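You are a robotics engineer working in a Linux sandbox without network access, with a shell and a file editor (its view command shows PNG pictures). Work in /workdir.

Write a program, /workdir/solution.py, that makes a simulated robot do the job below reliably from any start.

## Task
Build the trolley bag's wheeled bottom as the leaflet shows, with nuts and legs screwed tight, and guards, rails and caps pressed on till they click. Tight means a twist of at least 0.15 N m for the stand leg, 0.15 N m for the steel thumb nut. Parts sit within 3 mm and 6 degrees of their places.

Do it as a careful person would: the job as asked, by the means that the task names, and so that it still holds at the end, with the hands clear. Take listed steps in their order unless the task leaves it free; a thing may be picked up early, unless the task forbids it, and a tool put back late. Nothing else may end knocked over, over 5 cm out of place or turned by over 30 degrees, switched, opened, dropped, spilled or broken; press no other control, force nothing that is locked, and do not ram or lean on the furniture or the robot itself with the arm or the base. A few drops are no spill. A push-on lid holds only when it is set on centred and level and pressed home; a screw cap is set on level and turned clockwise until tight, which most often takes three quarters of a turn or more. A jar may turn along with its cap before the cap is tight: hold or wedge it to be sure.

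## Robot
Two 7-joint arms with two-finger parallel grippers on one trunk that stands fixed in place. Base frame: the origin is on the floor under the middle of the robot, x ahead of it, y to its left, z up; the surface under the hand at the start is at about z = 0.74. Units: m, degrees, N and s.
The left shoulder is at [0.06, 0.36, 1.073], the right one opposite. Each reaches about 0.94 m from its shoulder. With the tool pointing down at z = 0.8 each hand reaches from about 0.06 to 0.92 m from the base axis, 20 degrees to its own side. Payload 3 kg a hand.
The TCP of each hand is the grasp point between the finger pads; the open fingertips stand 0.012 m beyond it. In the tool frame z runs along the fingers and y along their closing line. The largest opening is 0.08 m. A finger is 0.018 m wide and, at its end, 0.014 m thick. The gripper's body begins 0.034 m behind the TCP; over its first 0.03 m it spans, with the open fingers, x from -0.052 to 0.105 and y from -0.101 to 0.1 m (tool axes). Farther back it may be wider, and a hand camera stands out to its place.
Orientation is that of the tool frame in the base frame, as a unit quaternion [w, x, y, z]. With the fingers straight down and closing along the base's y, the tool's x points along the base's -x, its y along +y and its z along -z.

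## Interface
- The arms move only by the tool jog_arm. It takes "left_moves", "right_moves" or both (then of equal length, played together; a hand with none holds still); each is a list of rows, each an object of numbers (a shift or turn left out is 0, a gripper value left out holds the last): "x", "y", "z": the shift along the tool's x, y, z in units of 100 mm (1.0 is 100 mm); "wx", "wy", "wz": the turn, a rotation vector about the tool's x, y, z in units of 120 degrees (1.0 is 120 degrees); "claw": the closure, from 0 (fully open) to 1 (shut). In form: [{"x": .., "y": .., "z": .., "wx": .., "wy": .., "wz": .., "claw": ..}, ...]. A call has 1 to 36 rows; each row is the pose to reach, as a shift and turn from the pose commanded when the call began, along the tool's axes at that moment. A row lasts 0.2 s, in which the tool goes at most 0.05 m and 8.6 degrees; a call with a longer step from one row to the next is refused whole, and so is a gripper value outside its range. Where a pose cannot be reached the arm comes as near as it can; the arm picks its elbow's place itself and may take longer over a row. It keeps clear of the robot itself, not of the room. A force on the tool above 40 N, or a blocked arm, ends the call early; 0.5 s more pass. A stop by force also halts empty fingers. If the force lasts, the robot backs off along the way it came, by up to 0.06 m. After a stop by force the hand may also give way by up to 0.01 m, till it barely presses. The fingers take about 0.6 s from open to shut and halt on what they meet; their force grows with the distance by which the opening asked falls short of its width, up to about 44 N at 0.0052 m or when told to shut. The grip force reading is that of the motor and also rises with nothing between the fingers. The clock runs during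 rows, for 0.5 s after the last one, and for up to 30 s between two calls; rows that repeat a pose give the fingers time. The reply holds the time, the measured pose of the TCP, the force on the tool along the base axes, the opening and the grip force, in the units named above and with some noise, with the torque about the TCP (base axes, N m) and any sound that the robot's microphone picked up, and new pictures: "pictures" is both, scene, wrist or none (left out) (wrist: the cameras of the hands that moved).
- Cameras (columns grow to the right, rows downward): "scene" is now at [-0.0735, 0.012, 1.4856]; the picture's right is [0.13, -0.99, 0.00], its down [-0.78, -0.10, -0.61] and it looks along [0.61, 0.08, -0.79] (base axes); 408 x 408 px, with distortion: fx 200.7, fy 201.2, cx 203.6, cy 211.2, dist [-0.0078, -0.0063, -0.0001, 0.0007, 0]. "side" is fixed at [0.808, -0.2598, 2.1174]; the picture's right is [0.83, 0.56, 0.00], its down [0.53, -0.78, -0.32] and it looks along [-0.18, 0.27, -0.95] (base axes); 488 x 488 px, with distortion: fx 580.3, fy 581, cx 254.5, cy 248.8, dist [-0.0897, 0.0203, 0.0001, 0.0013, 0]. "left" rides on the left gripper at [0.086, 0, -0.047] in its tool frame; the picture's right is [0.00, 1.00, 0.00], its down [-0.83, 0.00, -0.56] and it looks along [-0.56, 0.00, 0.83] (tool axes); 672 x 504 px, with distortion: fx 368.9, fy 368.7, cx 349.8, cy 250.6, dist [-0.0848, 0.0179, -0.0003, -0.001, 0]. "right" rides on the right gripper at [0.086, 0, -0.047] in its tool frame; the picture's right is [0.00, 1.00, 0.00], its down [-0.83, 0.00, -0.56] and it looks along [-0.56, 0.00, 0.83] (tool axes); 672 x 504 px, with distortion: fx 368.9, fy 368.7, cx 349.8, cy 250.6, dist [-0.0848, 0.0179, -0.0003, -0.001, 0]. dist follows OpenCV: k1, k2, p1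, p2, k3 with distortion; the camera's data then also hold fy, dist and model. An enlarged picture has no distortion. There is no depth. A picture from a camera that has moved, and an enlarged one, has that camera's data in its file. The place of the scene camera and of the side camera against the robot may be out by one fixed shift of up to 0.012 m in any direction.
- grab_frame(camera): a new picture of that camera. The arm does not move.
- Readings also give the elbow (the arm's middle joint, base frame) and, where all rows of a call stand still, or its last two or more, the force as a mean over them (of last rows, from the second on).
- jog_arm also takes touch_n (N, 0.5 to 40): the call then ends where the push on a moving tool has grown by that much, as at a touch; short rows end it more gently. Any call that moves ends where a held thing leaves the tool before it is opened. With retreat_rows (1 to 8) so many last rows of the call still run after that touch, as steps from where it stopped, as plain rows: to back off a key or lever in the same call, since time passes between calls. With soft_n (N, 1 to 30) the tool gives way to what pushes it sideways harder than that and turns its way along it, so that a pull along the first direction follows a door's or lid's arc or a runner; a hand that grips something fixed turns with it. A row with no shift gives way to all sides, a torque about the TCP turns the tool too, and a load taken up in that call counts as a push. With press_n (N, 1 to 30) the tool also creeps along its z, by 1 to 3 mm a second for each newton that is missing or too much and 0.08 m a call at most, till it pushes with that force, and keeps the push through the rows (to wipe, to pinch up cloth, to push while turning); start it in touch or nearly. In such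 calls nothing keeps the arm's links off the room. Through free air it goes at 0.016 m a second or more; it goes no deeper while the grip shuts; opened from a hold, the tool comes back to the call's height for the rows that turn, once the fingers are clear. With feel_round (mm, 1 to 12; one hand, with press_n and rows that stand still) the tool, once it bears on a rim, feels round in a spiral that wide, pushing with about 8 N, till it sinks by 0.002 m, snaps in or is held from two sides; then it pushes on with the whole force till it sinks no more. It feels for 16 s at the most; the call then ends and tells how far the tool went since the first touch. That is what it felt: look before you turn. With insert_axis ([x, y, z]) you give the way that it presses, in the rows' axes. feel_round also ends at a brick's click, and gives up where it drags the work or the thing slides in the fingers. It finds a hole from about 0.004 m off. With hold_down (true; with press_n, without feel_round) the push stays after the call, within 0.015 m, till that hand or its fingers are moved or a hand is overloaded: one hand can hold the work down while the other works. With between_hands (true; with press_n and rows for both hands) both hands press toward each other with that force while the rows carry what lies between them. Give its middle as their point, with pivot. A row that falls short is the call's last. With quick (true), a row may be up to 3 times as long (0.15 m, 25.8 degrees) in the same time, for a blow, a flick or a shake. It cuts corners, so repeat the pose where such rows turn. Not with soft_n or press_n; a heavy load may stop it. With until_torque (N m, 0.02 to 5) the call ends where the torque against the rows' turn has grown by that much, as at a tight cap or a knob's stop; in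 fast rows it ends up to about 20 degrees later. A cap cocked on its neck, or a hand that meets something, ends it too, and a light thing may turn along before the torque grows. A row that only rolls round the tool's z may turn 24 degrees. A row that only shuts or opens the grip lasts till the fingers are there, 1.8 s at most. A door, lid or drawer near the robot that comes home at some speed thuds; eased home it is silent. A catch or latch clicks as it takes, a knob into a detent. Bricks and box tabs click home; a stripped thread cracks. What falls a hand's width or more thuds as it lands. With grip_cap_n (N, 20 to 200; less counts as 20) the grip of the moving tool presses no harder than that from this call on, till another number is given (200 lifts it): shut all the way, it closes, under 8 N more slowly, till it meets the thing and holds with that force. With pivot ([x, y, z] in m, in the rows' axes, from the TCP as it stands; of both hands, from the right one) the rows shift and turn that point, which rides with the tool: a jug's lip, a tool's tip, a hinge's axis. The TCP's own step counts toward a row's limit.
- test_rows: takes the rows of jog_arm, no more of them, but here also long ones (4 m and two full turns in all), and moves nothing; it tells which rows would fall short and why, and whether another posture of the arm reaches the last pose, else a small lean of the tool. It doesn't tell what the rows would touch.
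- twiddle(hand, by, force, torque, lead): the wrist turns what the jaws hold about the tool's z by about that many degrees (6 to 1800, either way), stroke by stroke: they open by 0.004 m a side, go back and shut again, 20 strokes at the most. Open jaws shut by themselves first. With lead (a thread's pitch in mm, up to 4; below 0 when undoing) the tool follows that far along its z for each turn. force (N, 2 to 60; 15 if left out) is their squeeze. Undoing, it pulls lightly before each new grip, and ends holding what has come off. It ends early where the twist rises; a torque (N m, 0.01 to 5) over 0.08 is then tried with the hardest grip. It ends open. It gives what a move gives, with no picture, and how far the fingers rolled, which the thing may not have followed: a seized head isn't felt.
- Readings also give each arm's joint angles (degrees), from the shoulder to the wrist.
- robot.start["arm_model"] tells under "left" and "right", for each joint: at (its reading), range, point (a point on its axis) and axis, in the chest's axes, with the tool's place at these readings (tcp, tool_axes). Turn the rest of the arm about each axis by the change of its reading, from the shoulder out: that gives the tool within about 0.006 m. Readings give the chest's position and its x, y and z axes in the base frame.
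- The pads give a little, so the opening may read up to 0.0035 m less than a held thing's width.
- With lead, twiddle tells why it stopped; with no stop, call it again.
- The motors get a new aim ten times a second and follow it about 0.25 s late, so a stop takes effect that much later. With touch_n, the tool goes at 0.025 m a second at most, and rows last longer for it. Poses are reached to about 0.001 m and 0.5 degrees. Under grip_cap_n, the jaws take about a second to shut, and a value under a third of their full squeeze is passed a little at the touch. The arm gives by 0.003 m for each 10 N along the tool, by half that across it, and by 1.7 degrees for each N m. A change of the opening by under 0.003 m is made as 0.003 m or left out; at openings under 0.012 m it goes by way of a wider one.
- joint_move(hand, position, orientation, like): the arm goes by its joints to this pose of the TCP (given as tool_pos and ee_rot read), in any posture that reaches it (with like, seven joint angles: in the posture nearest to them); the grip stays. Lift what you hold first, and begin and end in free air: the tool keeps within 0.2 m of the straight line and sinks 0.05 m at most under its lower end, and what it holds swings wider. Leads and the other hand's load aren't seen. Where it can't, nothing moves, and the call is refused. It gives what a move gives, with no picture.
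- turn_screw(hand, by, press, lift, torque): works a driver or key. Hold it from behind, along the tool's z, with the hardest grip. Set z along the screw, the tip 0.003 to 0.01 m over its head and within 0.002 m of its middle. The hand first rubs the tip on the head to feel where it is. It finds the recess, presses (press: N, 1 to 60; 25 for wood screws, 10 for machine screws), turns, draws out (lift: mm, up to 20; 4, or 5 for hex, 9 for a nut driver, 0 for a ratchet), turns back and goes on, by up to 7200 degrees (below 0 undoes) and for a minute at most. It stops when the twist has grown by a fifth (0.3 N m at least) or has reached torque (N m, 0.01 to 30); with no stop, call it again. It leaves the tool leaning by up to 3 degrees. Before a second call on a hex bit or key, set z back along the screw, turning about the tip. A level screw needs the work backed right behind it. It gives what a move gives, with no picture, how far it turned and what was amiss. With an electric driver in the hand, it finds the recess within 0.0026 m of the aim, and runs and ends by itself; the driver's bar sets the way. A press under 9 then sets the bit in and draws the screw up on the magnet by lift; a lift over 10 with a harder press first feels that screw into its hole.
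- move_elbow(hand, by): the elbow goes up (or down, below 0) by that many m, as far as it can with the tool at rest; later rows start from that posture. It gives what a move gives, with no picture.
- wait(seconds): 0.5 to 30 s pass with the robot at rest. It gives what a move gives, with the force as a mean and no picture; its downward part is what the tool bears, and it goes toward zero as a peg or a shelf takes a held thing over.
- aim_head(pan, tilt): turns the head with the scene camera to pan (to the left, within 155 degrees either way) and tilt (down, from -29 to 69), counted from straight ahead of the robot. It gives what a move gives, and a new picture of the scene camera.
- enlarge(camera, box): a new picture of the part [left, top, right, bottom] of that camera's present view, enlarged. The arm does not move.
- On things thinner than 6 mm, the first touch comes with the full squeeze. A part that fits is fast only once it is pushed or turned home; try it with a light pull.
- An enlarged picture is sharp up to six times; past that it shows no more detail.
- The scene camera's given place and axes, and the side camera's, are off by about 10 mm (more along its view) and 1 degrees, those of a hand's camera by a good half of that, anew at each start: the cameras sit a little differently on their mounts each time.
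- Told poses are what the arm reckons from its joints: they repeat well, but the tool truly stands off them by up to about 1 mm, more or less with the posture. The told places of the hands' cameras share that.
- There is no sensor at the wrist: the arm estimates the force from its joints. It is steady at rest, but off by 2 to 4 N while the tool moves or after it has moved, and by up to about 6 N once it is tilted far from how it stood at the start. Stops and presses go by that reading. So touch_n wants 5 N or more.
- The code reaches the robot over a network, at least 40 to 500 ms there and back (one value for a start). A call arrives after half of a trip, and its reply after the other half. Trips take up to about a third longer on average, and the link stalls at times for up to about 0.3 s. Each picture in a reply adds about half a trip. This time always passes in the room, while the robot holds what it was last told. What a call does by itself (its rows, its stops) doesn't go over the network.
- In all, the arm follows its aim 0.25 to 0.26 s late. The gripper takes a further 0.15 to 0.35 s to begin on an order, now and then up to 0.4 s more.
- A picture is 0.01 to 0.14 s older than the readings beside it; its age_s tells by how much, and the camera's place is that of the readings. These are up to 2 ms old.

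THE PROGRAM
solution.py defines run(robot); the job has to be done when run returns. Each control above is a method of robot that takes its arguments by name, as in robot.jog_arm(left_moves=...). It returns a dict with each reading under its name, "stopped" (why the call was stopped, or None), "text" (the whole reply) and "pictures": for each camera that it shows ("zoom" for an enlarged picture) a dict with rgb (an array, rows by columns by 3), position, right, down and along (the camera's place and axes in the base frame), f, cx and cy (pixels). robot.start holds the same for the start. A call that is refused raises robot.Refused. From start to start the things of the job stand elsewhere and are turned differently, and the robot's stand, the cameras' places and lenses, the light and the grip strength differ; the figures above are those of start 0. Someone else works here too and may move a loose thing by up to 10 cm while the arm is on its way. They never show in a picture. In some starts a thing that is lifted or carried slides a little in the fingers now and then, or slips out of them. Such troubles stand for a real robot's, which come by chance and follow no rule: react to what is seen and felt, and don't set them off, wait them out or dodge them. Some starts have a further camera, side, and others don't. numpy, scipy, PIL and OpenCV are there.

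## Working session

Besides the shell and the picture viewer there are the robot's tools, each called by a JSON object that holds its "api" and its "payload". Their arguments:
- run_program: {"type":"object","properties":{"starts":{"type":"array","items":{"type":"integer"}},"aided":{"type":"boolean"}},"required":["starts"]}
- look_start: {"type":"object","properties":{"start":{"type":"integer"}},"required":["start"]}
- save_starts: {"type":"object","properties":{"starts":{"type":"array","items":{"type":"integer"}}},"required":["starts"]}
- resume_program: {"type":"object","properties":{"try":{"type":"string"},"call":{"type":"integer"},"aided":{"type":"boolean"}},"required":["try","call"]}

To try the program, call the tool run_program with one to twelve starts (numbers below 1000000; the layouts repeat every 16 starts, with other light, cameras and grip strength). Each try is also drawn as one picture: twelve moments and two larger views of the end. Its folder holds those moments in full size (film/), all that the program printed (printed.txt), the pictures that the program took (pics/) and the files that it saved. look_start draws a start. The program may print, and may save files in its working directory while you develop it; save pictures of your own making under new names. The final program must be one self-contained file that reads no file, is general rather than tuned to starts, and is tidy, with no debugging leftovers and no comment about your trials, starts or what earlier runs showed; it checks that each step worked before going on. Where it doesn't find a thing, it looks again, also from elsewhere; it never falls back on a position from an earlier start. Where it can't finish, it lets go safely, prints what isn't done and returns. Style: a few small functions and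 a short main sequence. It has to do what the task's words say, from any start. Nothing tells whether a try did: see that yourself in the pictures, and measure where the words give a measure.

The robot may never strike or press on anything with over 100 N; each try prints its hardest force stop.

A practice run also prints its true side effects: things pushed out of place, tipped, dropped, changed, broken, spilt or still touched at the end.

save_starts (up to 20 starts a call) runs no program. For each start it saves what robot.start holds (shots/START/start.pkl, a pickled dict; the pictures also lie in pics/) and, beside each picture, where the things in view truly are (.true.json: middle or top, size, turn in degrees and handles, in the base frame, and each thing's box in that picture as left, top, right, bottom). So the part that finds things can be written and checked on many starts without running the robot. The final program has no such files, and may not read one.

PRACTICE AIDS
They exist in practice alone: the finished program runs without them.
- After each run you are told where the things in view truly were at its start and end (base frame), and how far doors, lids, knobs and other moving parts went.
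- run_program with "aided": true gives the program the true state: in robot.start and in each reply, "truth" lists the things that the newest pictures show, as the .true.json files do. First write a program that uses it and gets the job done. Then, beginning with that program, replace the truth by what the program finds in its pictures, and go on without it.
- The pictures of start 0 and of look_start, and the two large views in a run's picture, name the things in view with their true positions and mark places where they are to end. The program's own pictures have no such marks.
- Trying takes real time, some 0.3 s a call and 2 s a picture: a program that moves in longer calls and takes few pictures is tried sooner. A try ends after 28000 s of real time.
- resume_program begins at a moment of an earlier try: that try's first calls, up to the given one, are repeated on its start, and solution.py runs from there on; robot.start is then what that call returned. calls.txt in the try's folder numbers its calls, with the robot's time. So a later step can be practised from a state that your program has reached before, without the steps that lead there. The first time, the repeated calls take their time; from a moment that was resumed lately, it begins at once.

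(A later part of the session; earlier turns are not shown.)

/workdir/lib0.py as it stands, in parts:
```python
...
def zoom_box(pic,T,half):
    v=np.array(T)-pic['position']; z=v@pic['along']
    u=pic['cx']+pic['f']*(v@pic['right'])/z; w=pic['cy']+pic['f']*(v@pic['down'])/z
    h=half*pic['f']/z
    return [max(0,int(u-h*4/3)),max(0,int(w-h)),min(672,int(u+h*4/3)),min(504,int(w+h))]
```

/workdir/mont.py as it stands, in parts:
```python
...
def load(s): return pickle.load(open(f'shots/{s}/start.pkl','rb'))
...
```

{"api": "run_program", "payload": {"starts": [0]}}

```text
start 0: the program ran to its end; ended at 69 s after 55 calls; force stops 0; side effects: none; picture: runs/003_start0/film.png
truly, at the start (base frame, m): wheel cradle middle [0.665, 0.508, 0.772], turned -90.0 degrees; trolley wheel middle [0.69, 0.332, 0.776], turned 11.0 degrees; red leg collar middle [0.439, 0.572, 0.744], turned -5.0 degrees; wheel cradle middle [0.665, 0.42, 0.772], turned -90.0 degrees; trolley wheel middle [0.6, 0.332, 0.776], turned 11.0 degrees; red leg collar middle [0.415, 0.386, 0.752], turned -107.0 degrees; kick plate middle [0.695, -0.135, 0.758], turned -90.0 degrees; teal grab handle middle [0.519, -0.135, 0.762], turned -90.0 degrees; steel thumb nut middle [0.712, -0.265, 0.754], turned -11.0 degrees; steel thumb nut middle [0.426, -0.203, 0.754], turned -157.0 degrees; steel thumb nut middle [0.508, -0.315, 0.746], turned -44.0 degrees; steel thumb nut middle [0.424, -0.248, 0.754], turned -40.0 degrees; red wheel guard middle [0.532, 0.508, 0.752], turned -90.0 degrees; red wheel guard middle [0.532, 0.42, 0.752], turned -90.0 degrees; stand leg middle [0.521, 0.306, 0.762], turned -109.0 degrees; stand leg middle [0.447, 0.332, 0.774], turned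 90.0 degrees
truly, at the end (base frame, m): wheel cradle middle [0.665, 0.508, 0.772], turned -90.0 degrees; trolley wheel middle [0.69, 0.332, 0.776], turned 11.0 degrees; red leg collar middle [0.439, 0.572, 0.744], turned -5.0 degrees; wheel cradle middle [0.665, 0.42, 0.772], turned -90.0 degrees; trolley wheel middle [0.6, 0.332, 0.776], turned 11.0 degrees; red leg collar middle [0.415, 0.386, 0.752], turned -107.0 degrees; kick plate middle [0.695, -0.135, 0.758], turned -90.0 degrees; teal grab handle middle [0.519, -0.135, 0.762], turned -90.0 degrees; steel thumb nut middle [0.712, -0.265, 0.754], turned -11.0 degrees; steel thumb nut middle [0.426, -0.203, 0.754], turned -157.0 degrees; steel thumb nut middle [0.508, -0.315, 0.746], turned -44.0 degrees; steel thumb nut middle [0.424, -0.248, 0.754], turned -40.0 degrees; red wheel guard middle [0.532, 0.508, 0.752], turned -90.0 degrees; red wheel guard middle [0.532, 0.42, 0.752], turned -90.0 degrees; stand leg middle [0.521, 0.306, 0.762], turned -109.0 degrees; stand leg middle [0.447, 0.332, 0.774], turned 90.0 degrees
Rb0 [0.634 0.1   0.978] [-0.003  -0.0289  0.0023] [29.3, 62.1, 9.8, 33.2, 6.3, 106.2, 36.2]
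Rb1 [0.507 0.1   0.966] [ 0.0001 -0.0006  0.0001] [38.4, 22.5, 8.1, 103.9, -3.5, 54.2, 48.1]
Rb2 [0.59  0.017 0.966] [0.0006 0.0002 0.0008] [19.0, 24.9, 18.5, 101.5, -9.4, 55.3, -48.7]
Rb3 [0.59  0.11  0.982] [-0.0001  0.     -0.0004] [39.8, 49.7, 12.4, 55.7, -25.4, 94.8, -38.2]
Rb4 [0.549 0.172 0.966] [-0.0004 -0.0004  0.0011] [49.9, 36.7, -3.4, 80.6, 2.6, 62.8, 105.7]
Rb5 [0.586 0.108 0.982] [ 0.0003  0.0007 -0.0002] [35.1, 31.0, 3.0, 89.4, 21.1, 58.6, 86.7]
Rp0 [ 0.644 -0.15   0.943] [-0.0004 -0.0005 -0.    ] [13.0, 42.6, 5.0, 72.7, 6.6, 97.7, 16.6]
Rp1 [ 0.494 -0.15   0.863] [-0.0001  0.0001 -0.0005] [14.8, 24.7, 7.0, 116.1, 9.7, 71.2, 16.2]
Rp2 [ 0.402 -0.15   0.876] [ 0.      0.0004 -0.0004] [17.9, -2.1, 6.9, 159.6, -63.7, 9.2, 87.1]
Rp3 [ 0.6   -0.264  0.887] [ 0.     -0.     -0.0005] [-55.3, 32.9, 60.6, 128.9, -14.8, 34.3, -76.9]
Lb0 [0.634 0.1   0.978] [-0.0004 -0.001  -0.0001] [10.0, 42.9, 16.0, 68.6, 2.7, 100.7, 24.7]
Lb1 [0.507 0.1   0.966] [-0.0001  0.0012  0.0003] [11.7, 2.9, 18.4, 131.9, -1.2, 45.3, 30.8]
Lb2 [0.59  0.183 0.966] [-0.0002 -0.0003  0.0006] [1.4, 9.7, 17.5, 123.0, -3.9, 48.1, -68.6]
Lb3 [0.59  0.09  0.982] [-0.0001  0.0007 -0.0004] [17.5, 21.7, 17.7, 102.6, -28.2, 73.7, -42.9]
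Lb4 [0.549 0.028 0.966] [-0.0003 -0.0009  0.0005] [29.1, 14.3, 5.3, 116.0, -1.0, 50.1, 94.6]
Lb5 [0.586 0.092 0.982] [0.0004 0.0001 0.0006] [16.5, 14.5, 5.8, 113.4, 21.9, 57.0, 69.3]
Lp0 [0.684 0.42  0.923] [-0.0025  0.0009 -0.0008] [-4.6, 45.7, -0.3, 69.9, -2.3, 98.1, -4.2]
Lp1 [0.524 0.37  0.893] [0.0003 0.0001 0.0007] [-2.2, 20.2, 1.3, 117.2, -1.1, 76.6, -0.4]
Lp2 [0.506 0.42  0.897] [-0.0004 -0.001  -0.0003] [-3.4, -0.2, 0.1, 158.0, 24.5, 2.5, -27.4]
Lp3 [0.62  0.303 0.92 ] [-0.0003 -0.0001  0.0004] [9.7, 15.5, -0.7, 121.9, -20.1, 46.7, 113.1]
Lp4 [0.62  0.57  0.909] [-0.0004  0.001   0.0007] [-59.3, 29.8, 37.4, 109.5, 0.5, 54.6, -114.7]
Lp5 [0.597 0.503 0.928] [ 0.0005 -0.0003 -0.0004] [-41.7, 14.1, 27.2, 125.2, -9.7, 42.5, -53.0]
```

```bash
cd /workdir; ls runs/003_start0 | tr '\n' ' '; cat > m.py <<'E'
import cv2,sys,numpy as np,glob,os
# usage: m.py out cols scale files...
def montage(out,cols,sc,files,rot=False):
    ims=[]
    for f in files:
        im=cv2.imread(f) if isinstance(f,str) else f
        if rot: im=im[::-1,::-1]
        im=cv2.resize(im,None,fx=sc,fy=sc,interpolation=cv2.INTER_AREA if sc<1 else cv2.INTER_CUBIC).copy()
        if isinstance(f,str): cv2.putText(im,os.path.basename(f)[:-4],(4,16),0,0.5,(0,255,255),1)
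        ims.append(im)
    H=max(i.shape[0] for i in ims);W=max(i.shape[1] for i in ims)
    ims=[cv2.copyMakeBorder(i,0,H-i.shape[0],0,W-i.shape[1],0) for i in ims]
    while len(ims)%cols: ims.append(ims[0]*0)
    cv2.imwrite(out,np.vstack([np.hstack(ims[i:i+cols]) for i in range(0,len(ims),cols)]))
if __name__=='__main__':
    montage(sys.argv[1],int(sys.argv[2]),float(sys.argv[3]),sys.argv[4:])
E
cd runs/003_start0; python3 ../../m.py ../../v/a.png 2 1 Rb0.png Rb1.png Rb1_z0.png Rb1_z1.png;  python3 ../../m.py ../../v/b.png 3 1 Lp0_z0.png Lp2_z0.png Lp3_z0.png Lp4_z0.png Lp5_z0.png Lp0_z2.png
```

```text
Lb0.pkl Lb0.png Lb1.pkl Lb1.png Lb2.pkl Lb2.png Lb3.pkl Lb3.png Lb4.pkl Lb4.png Lb5.pkl Lb5.png Lp0.pkl Lp0.png Lp0_z0.pkl Lp0_z0.png Lp0_z1.pkl Lp0_z1.png Lp0_z2.pkl Lp0_z2.png Lp1.pkl Lp1.png Lp1_z0.pkl Lp1_z0.png Lp1_z1.pkl Lp1_z1.png Lp1_z2.pkl Lp1_z2.png Lp2.pkl Lp2.png Lp2_z0.pkl Lp2_z0.png Lp2_z1.pkl Lp2_z1.png Lp2_z2.pkl Lp2_z2.png Lp3.pkl Lp3.png Lp3_z0.pkl Lp3_z0.png Lp3_z1.pkl Lp3_z1.png Lp3_z2.pkl Lp3_z2.png Lp4.pkl Lp4.png Lp4_z0.pkl Lp4_z0.png Lp4_z1.pkl Lp4_z1.png Lp4_z2.pkl Lp4_z2.png Lp5.pkl Lp5.png Lp5_z0.pkl Lp5_z0.png Rb0.pkl Rb0.png Rb1.pkl Rb1.png Rb1_z0.pkl Rb1_z0.png Rb1_z1.pkl Rb1_z1.png Rb2.pkl Rb2.png Rb3.pkl Rb3.png Rb4.pkl Rb4.png Rb5.pkl Rb5.png Rp0.pkl Rp0.png Rp0_z0.pkl Rp0_z0.png Rp0_z1.pkl Rp0_z1.png Rp0_z2.pkl Rp0_z2.png Rp1.pkl Rp1.png Rp1_z0.pkl Rp1_z0.png Rp1_z1.pkl Rp1_z1.png Rp2.pkl Rp2.png Rp2_z0.pkl Rp2_z0.png Rp2_z1.pkl Rp2_z1.png Rp2_z2.pkl Rp2_z2.png Rp2_z3.pkl Rp2_z3.png Rp2_z4.pkl Rp2_z4.png Rp3.pkl Rp3.png Rp3_z0.pkl Rp3_z0.png Rp3_z1.pkl Rp3_z1.png Rp3_z2.pkl Rp3_z2.png calls.txt film film.png pics printed.txt solution.py 
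```

View /workdir/v/a.png

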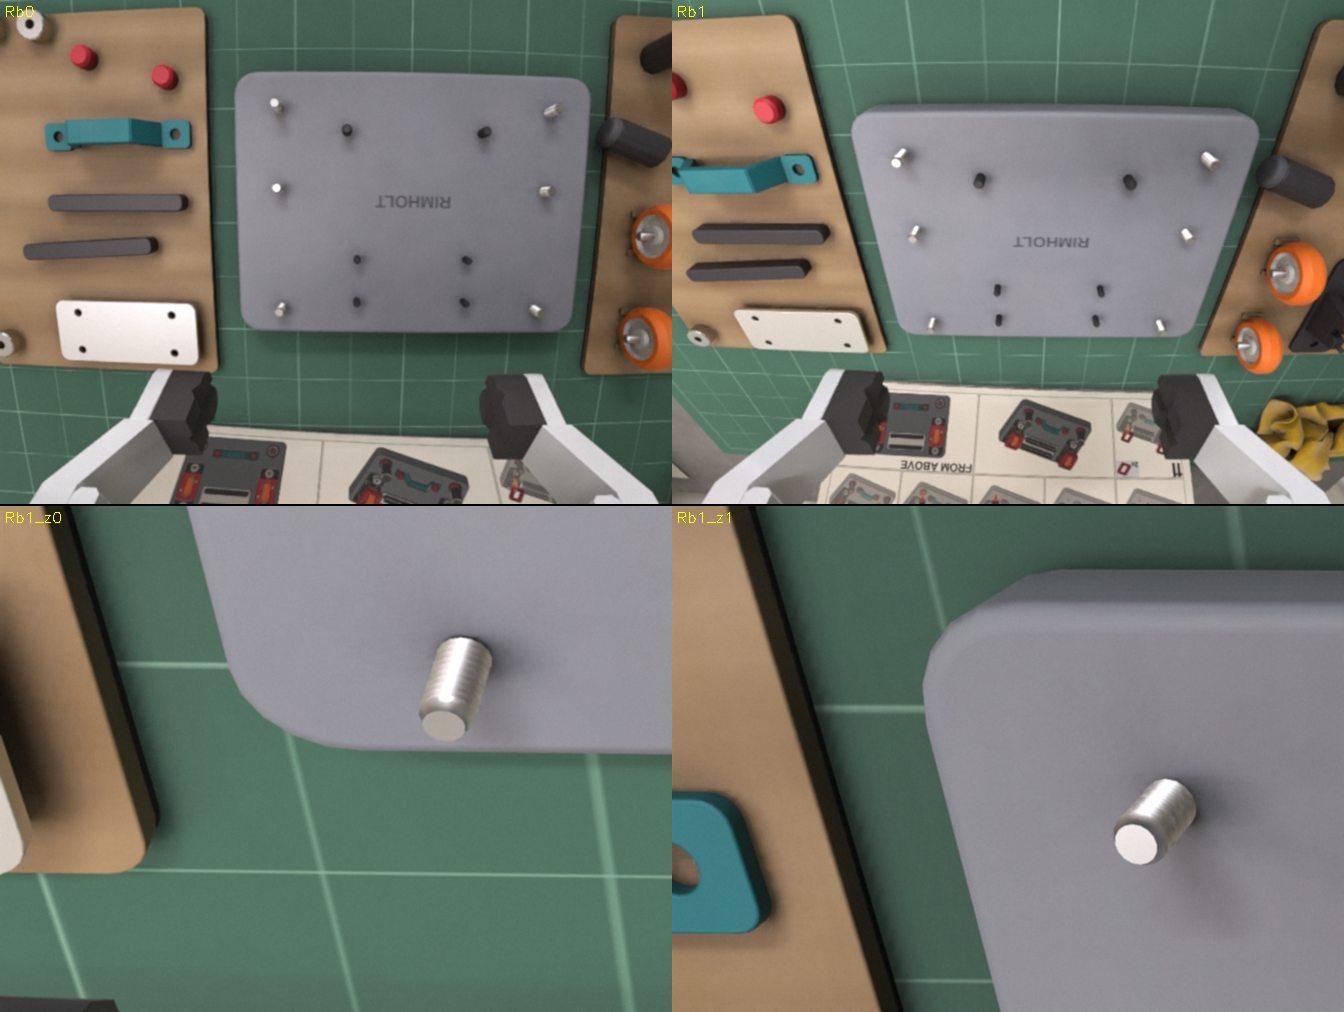

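View /workdir/v/b.png

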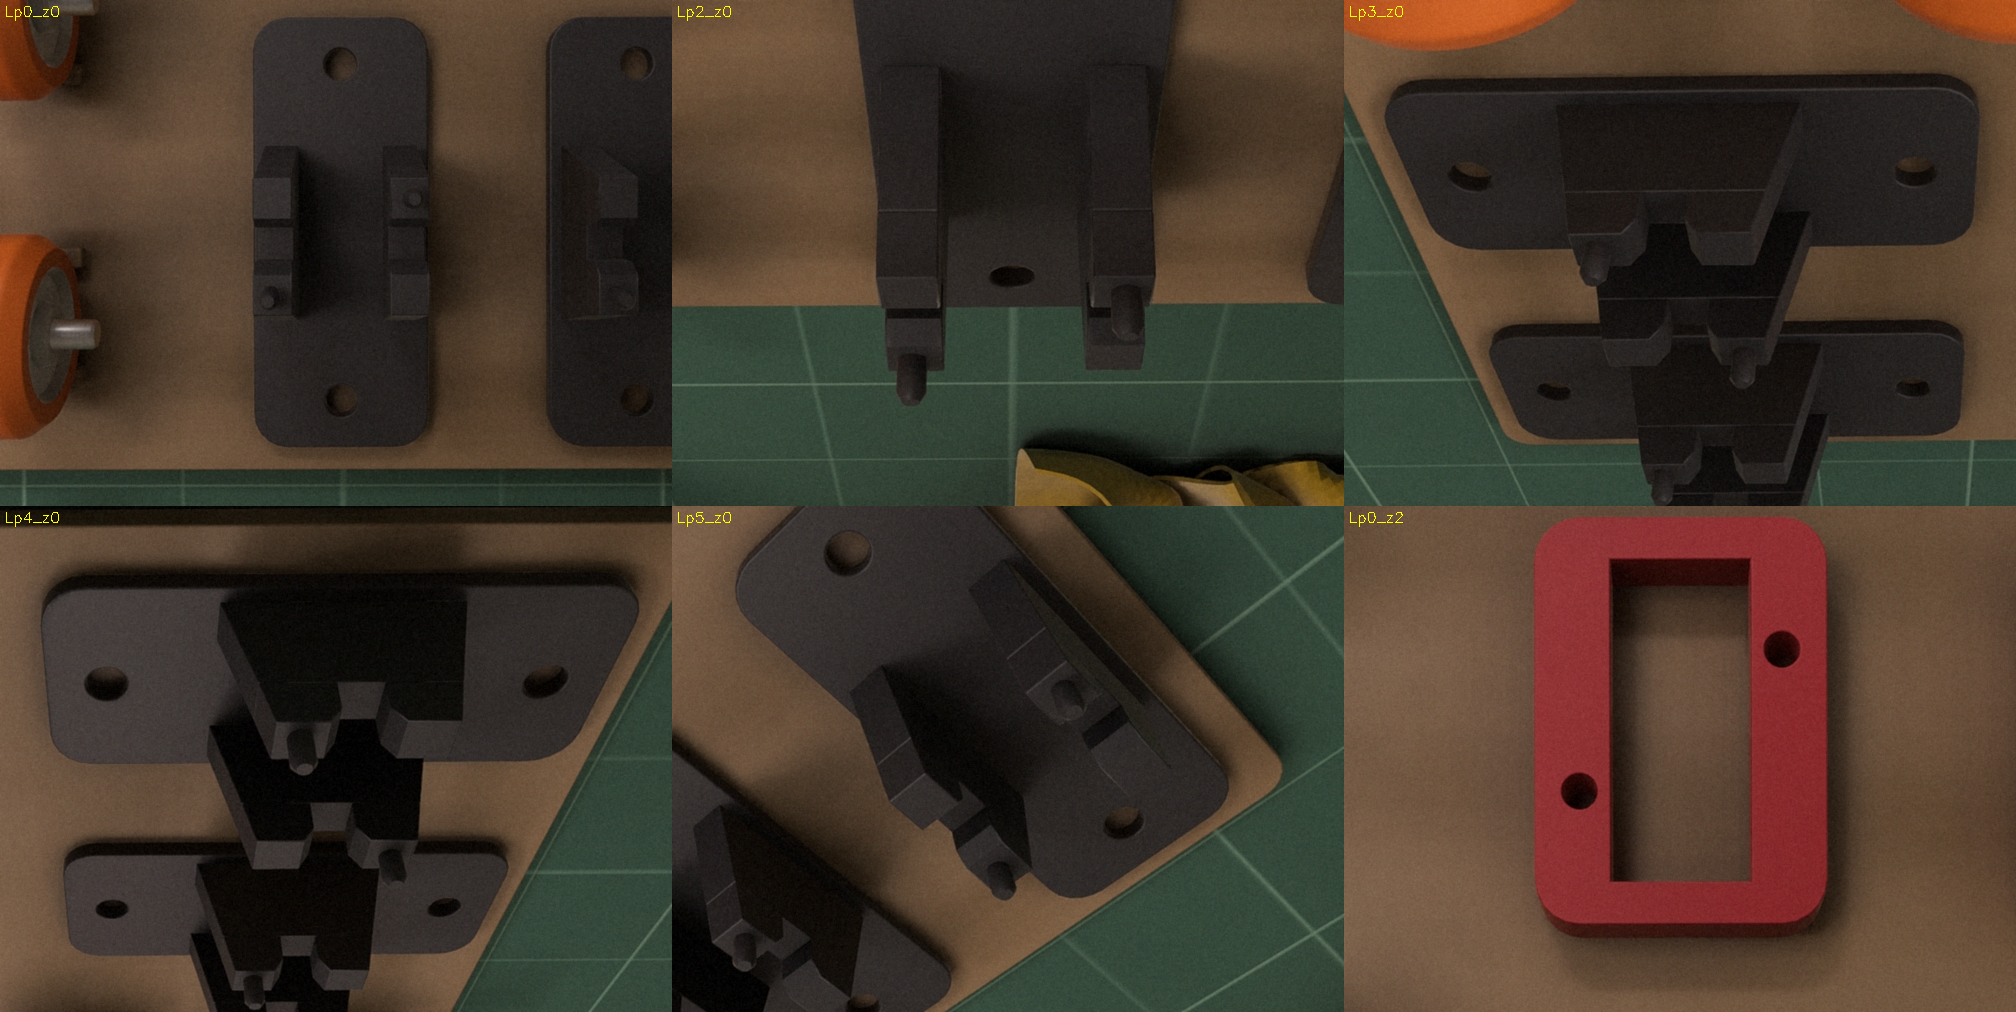

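```bash
cd /workdir/runs/003_start0; python3 ../../m.py ../../v/a.png 3 0.9 Lp0_z1.png Lp2_z1.png Lp3_z1.png Lp1_z0.png Lp1_z1.png Lp1_z2.png Lp3_z2.png Lp4_z2.png Lp4_z1.png;  python3 ../../m.py ../../v/b.png 3 0.9 Rp0_z0.png Rp0_z1.png Rp0_z2.png Rp2_z0.png Rp2_z1.png Rp2_z2.png Rp2_z3.png Rp3_z1.png Rp3_z2.png
```

```text
(no output)
```

View /workdir/v/a.png

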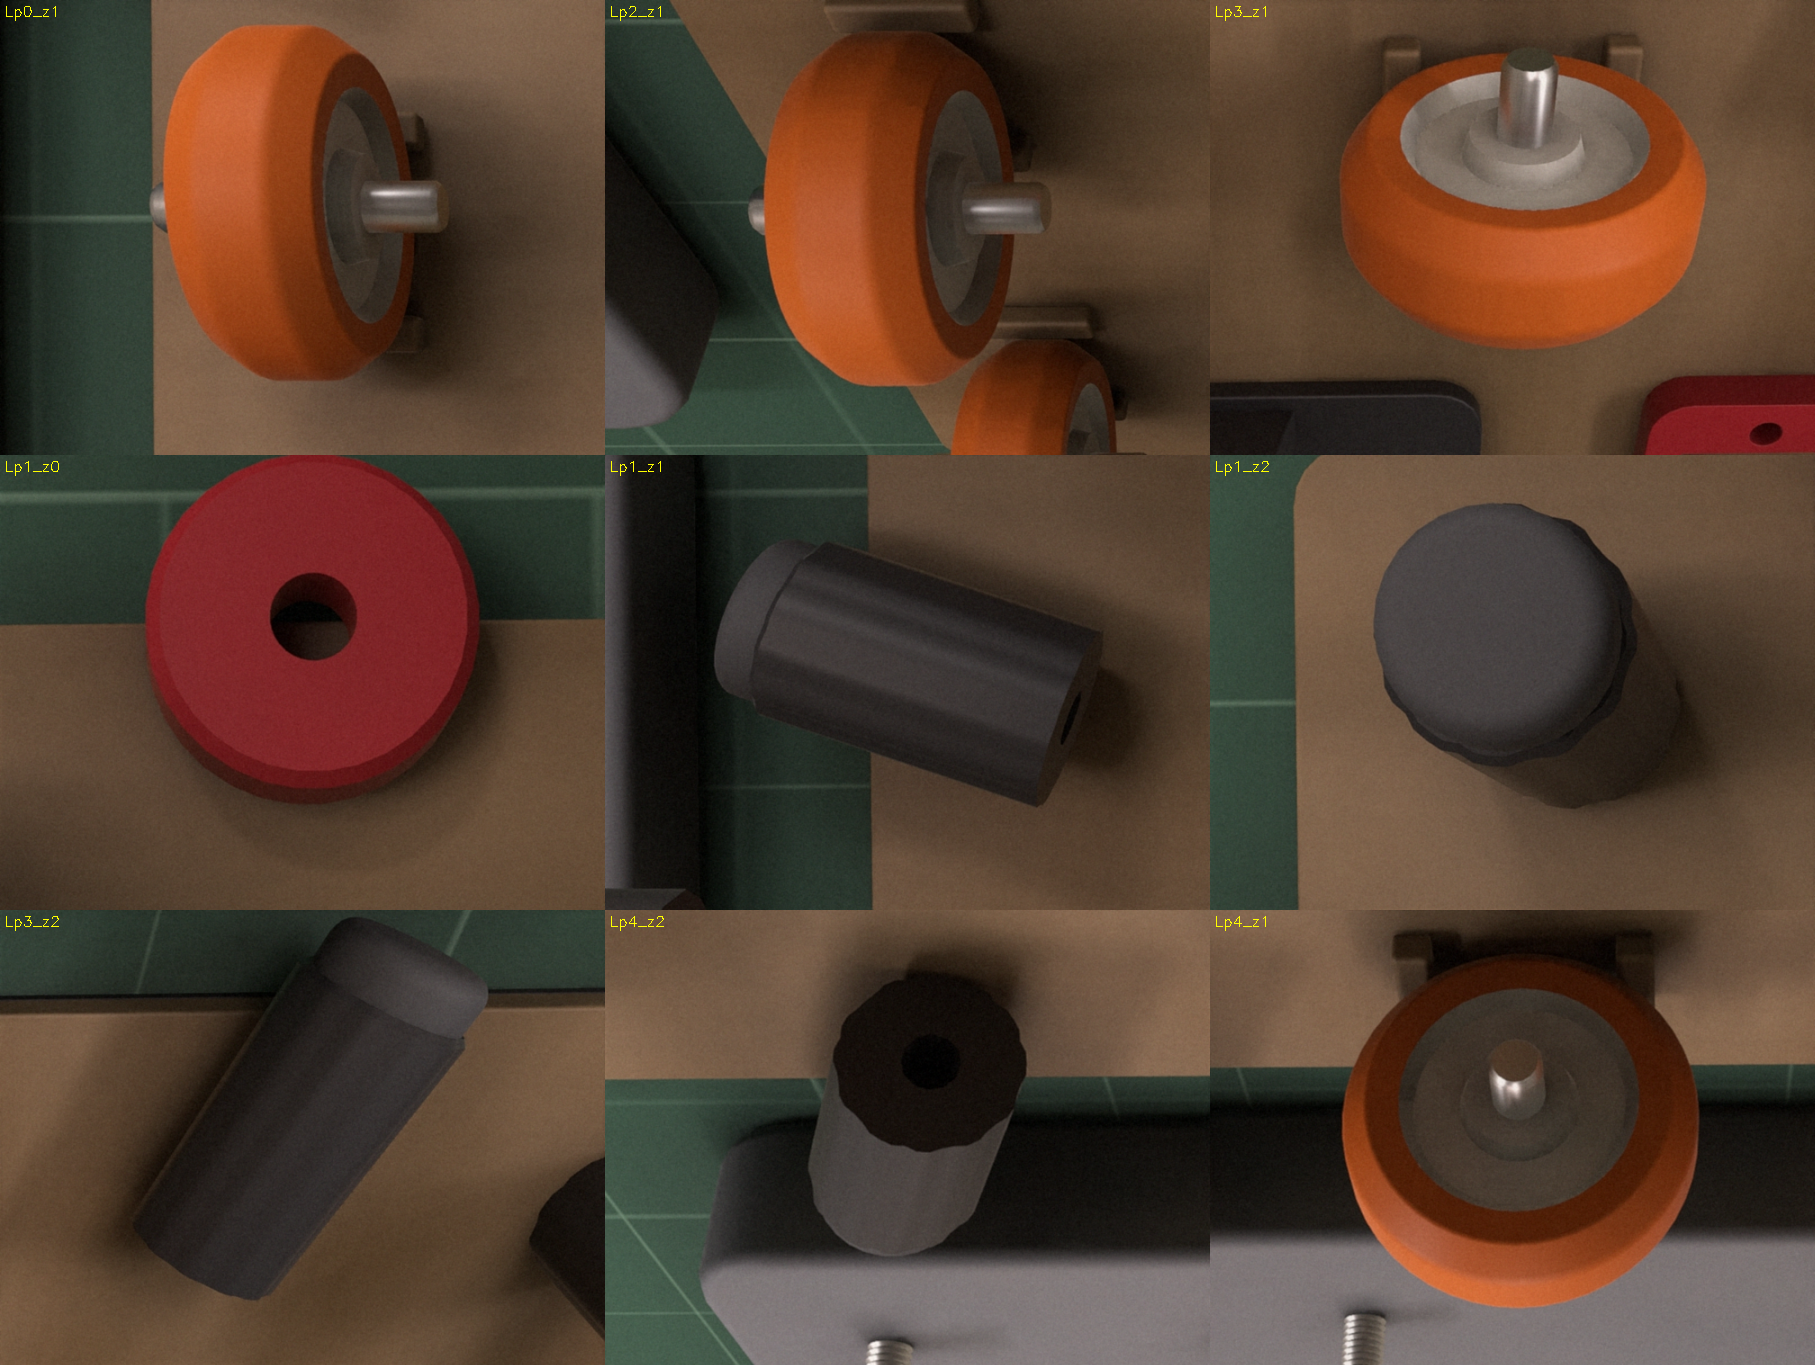

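View /workdir/v/b.png

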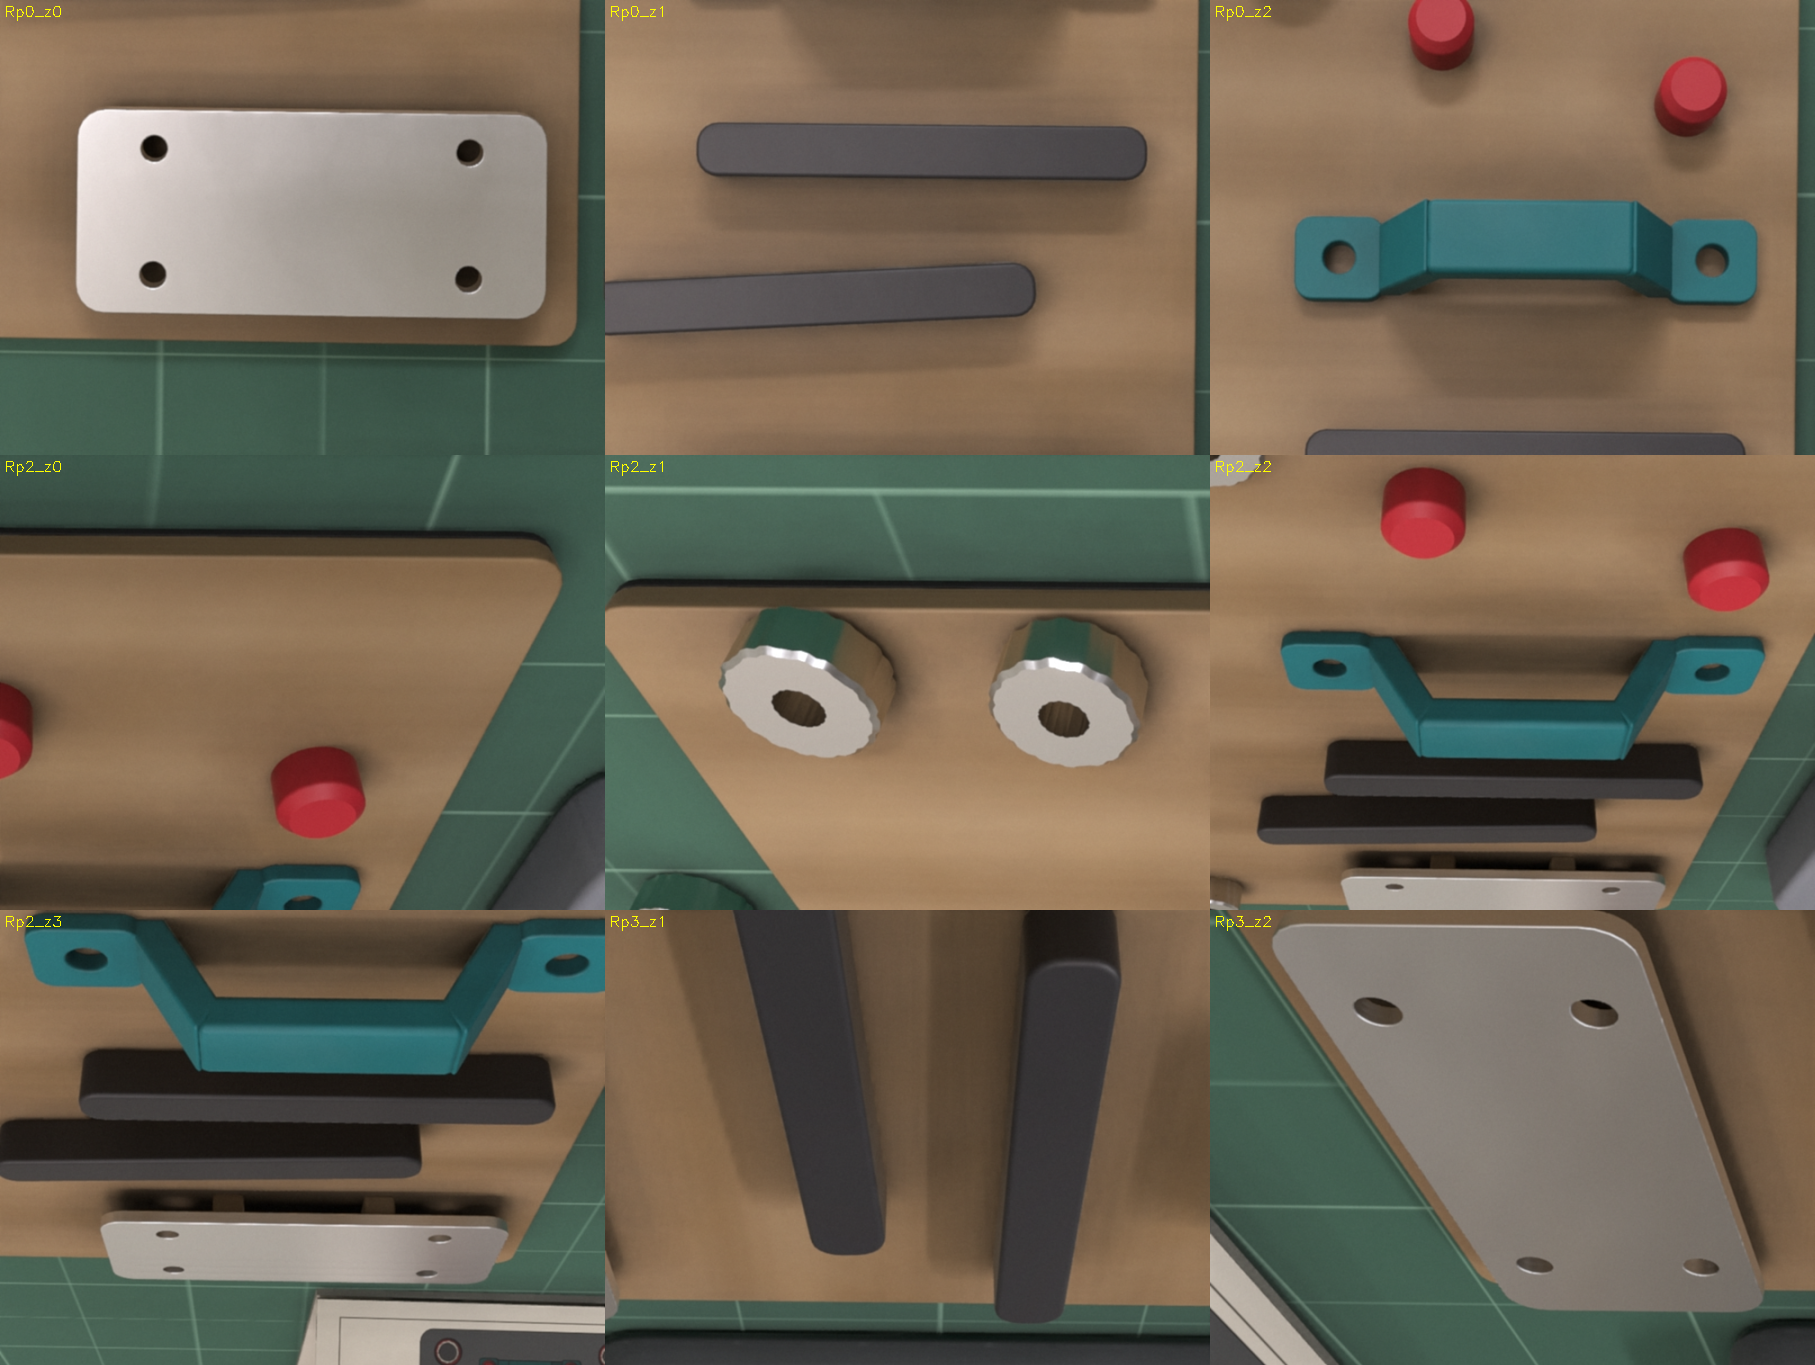

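```bash
cd /workdir; cat > geo.py <<'E'
import cv2
import numpy as np
from scipy.spatial import ConvexHull
from scipy.spatial.transform import Rotation
from scipy.optimize import least_squares
MM=1e-3
def pose(p=(0,0,0),R=np.eye(3)):
    T=np.eye(4); T[:3,:3]=R; T[:3,3]=p; return T
def turn(axis,deg):
    return pose(R=Rotation.from_euler(axis,deg,degrees=True).as_matrix())
def twist(v):
    return pose(v[:3],Rotation.from_rotvec(v[3:6]).as_matrix())
def apply(T,P): return np.asarray(P)@T[:3,:3].T+T[:3,3]
inv=np.linalg.inv
def ring(x,y,z,r,n=24):
    a=np.arange(n)*2*np.pi/n
    return np.c_[x+r*np.cos(a),y+r*np.sin(a),np.full(n,z)]
def oblong(lx,ly,r,z,x=0,y=0):
    a=np.radians(np.add.outer(np.arange(4)*90,np.linspace(0,90,6))).ravel()
    sx,sy=np.repeat([1,-1,-1,1],6),np.repeat([1,1,-1,-1],6)
    return np.c_[x+sx*(lx/2-r)+r*np.cos(a),y+sy*(ly/2-r)+r*np.sin(a),np.full(24,z)]
def lathe(profile,x=0,y=0): return np.vstack([ring(x,y,z,r) for r,z in profile])
def slab(lx,ly,r,z0,z1,x=0,y=0): return np.vstack([oblong(lx,ly,r,z,x,y) for z in (z0,z1)])
class Shape:
    def __init__(s,solids,holes=(),step=2.5):
        s.planes=[]; rows=[]
        for k,pts in enumerate(solids):
            h=ConvexHull(np.asarray(pts,float)*MM)
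            s.planes.append(np.unique(h.equations.round(7),axis=0))
            for f,near in enumerate(h.neighbors):
                for j,g in enumerate(near):
                    n1,n2=h.equations[[f,g],:3]
                    if f<g and n1@n2<0.9999:
                        a,b=h.points[np.delete(h.simplices[f],j)]
                        L=np.linalg.norm(b-a); m=max(1,round(L/step/MM))
                        rows+=[np.r_[a+(b-a)*(i+.5)/m,(b-a)/L,n1,n2,k] for i in range(m)]
        for x,y,z,r,up in holes:
            for p in ring(0,0,0,1.,16):
                rows.append(np.r_[(p*r*0.995+[x,y,z])*MM,-p[1],p[0],0,0,0,up,0,0,up,-1])
        rows=np.array(rows)
        s.pts,s.dirs,s.n1,s.n2,s.owner=rows[:,:3],rows[:,3:6],rows[:,6:9],rows[:,9:12],rows[:,12]
        s.crease=(np.sum(s.n1*s.n2,1)<0.8)|(s.owner<0)
    def hides(s,P,eye,grow=-1e-4):
        out=np.zeros(len(P),bool)
        for eq in s.planes:
            d0=P@eq[:,:3].T+eq[:,3]-grow; d1=eq[:,:3]@eye+eq[:,3]-grow
            t=d0/(d0-d1+1e-12)
            lo=np.where(d0>d1,t,0).max(1); hi=np.where(d0<d1,t,1).min(1)
            out|=np.maximum(lo,0)<np.minimum(hi,1)
        return out
    def visible(s,eye):
        v=eye-s.pts
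        f1,f2=np.sum(v*s.n1,1)>0,np.sum(v*s.n2,1)>0
        i=np.flatnonzero((f1!=f2)|(f1&s.crease))
        return i[~s.hides(s.pts[i],eye)]
class View:
    def __init__(s,pic):
        s.pic=pic
        s.rgb=pic['rgb']; s.img=cv2.GaussianBlur(np.sqrt(pic['rgb'].astype(np.float32)+10),(0,0),0.7)
        s.told=pose(pic['position'],Rotation.from_matrix(np.c_[pic['right'],pic['down'],pic['along']]).as_matrix())
        s.T=s.told
        s.f=np.array([pic['f'],pic.get('fy',pic['f'])]); s.c=np.array([pic['cx'],pic['cy']]); s.dist=pic.get('dist',np.zeros(5))
        s.off=0
    def project(s,P,T=None):
        c=apply(inv(s.T if T is None else T),P); x,y=(c[:,:2]/np.maximum(c[:,2:],1e-3)).T
        k1,k2,p1,p2,_=s.dist; r=x*x+y*y; g=1+k1*r+k2*r*r
        return np.c_[x*g+2*p1*x*y+p2*(r+2*x*x),y*g+p1*(r+2*y*y)+2*p2*x*y]*s.f+s.c+s.off
    def ray(s,uv):
        K=np.array([[s.f[0],0,s.c[0]],[0,s.f[1],s.c[1]],[0,0,1]])
        x=cv2.undistortPoints(np.array(uv,float).reshape(-1,1,2),K,np.array(s.dist,float))[:,0]
        return np.c_[x,np.ones(len(x))]@s.T[:3,:3].T
    def on(s,uv,z):
        d=s.ray(uv); return s.T[:3,3]+d*((z-s.T[2,3])/d[:,2:])
    def edges(s,shape,T,reach,idx=None):
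        i=shape.visible(apply(inv(T),s.T[:3,3])) if idx is None else idx
        P=apply(T,shape.pts[i]); uv=s.project(P)
        t=s.project(apply(T,shape.pts[i]+1e-4*shape.dirs[i]))-uv
        n=np.c_[-t[:,1],t[:,0]]/(np.linalg.norm(t,axis=1)[:,None]+1e-12)
        h,w=s.img.shape[:2]
        ok=(uv>2).all(1)&(uv<[w-3,h-3]).all(1)
        i,uv,n=i[ok],uv[ok],n[ok]
        if not len(i): return i,uv,n,np.zeros(0)
        k=np.arange(-reach-1,reach+1.01,0.5)
        q=(uv[:,None]+k[None,:,None]*n[:,None]).astype(np.float32)
        line=cv2.remap(s.img,q[...,0],q[...,1],cv2.INTER_CUBIC,borderMode=cv2.BORDER_REPLICATE)
        g=np.linalg.norm(line[:,2:]-line[:,:-2],axis=2)
        peak=(g[:,1:-1]>=g[:,2:])&(g[:,1:-1]>g[:,:-2])
        j=np.argmax(peak*g[:,1:-1]*np.exp(-(k[2:-2]/reach)**2),1)+1
        a,b,c=(g[np.arange(len(i)),j+d] for d in (-1,0,1))
        off=k[j+1]+0.25*(a-c)/np.minimum(a-2*b+c,-1e-6)
        return i,uv+off[:,None].clip(-reach,reach)*n,n,b*peak.any(1)
def draw(v,items,sc=2,crop=None,gain=1.0):
    im=cv2.resize((255*(v.rgb[...,::-1]/255.)**(1/gain)).astype(np.uint8),None,fx=sc,fy=sc,interpolation=cv2.INTER_CUBIC)
    allp=[]
    for sh,T in items:
        i=sh.visible(apply(inv(T),v.T[:3,3])); uv=(v.project(apply(T,sh.pts[i]))+0.5)*sc-0.5
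        allp.append(uv)
        for p in uv:
            if abs(p).max()<1e4: cv2.circle(im,(int(p[0]*16),int(p[1]*16)),14,(0,255,255),-1,cv2.LINE_AA,4)
    if crop is not None:
        a=np.vstack(allp); lo=np.maximum(a.min(0)-crop,0).astype(int); hi=(a.max(0)+crop).astype(int)
        im=im[lo[1]:hi[1],lo[0]:hi[0]]
    return im
E
cat > cal0.py <<'E'
from geo import *
import pickle
D='runs/003_start0/'
V=lambda n: View(pickle.load(open(D+n+'.pkl','rb')))
v=V('Rb0')
print(v.on([[280,107],[280,188],[282,310],[548,112],[542,191],[534,309],[349,131],[483,133],[359,260],[359,301],[464,261],[463,301],[236,200],[583,200],[400,73],[400,330]],0.765).round(4))
v=V('Rb1')
print(v.on([[902,153],[916,229],[933,319],[1207,157],[1186,232],[1159,322],[981,177],[1128,179],[998,287],[999,317],[1100,288],[1096,318]]-np.array([672,0]),0.765).round(4))
print(inv(pose(v.pic['tool'][0],v.pic['tool'][1]))@v.told)
E
python3 cal0.py; cd runs/003_start0;  python3 ../../m.py ../../v/a.png 3 1 Lb0.png Lb1.png Lb2.png Lb4.png Rb2.png Rb4.png
```

```text
[[ 0.5047  0.0189  0.765 ]
 [ 0.5669  0.0176  0.765 ]
 [ 0.6668  0.0164  0.765 ]
 [ 0.5063  0.2297  0.765 ]
 [ 0.5685  0.2281  0.765 ]
 [ 0.6672  0.2287  0.765 ]
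 [ 0.5232  0.0722  0.765 ]
 [ 0.5238  0.1773  0.765 ]
 [ 0.6247  0.0801  0.765 ]
 [ 0.659   0.0802  0.765 ]
 [ 0.6257  0.166   0.765 ]
 [ 0.6595  0.1668  0.765 ]
 [ 0.5762 -0.0179  0.765 ]
 [ 0.5753  0.2638  0.765 ]
 [ 0.4793  0.1114  0.765 ]
 [ 0.6843  0.1147  0.765 ]]
[[0.5049 0.0171 0.765 ]
 [0.5663 0.0172 0.765 ]
 [0.6636 0.0171 0.765 ]
 [0.5076 0.2317 0.765 ]
 [0.5695 0.2311 0.765 ]
 [0.6688 0.2299 0.765 ]
 [0.5233 0.0711 0.765 ]
 [0.5249 0.1772 0.765 ]
 [0.625  0.0794 0.765 ]
 [0.6608 0.0788 0.765 ]
 [0.6265 0.1683 0.765 ]
 [0.6626 0.1689 0.765 ]]
[[ 3.82830060e-04 -8.27713470e-01 -5.61150840e-01  8.68871652e-02]
 [ 9.99999384e-01 -2.67539121e-04  1.07685049e-03  1.15914337e-03]
 [-1.04145346e-03 -5.61150907e-01  8.27712858e-01 -4.66822976e-02]
 [ 0.00000000e+00  0.00000000e+00  0.00000000e+00  1.00000000e+00]]
```

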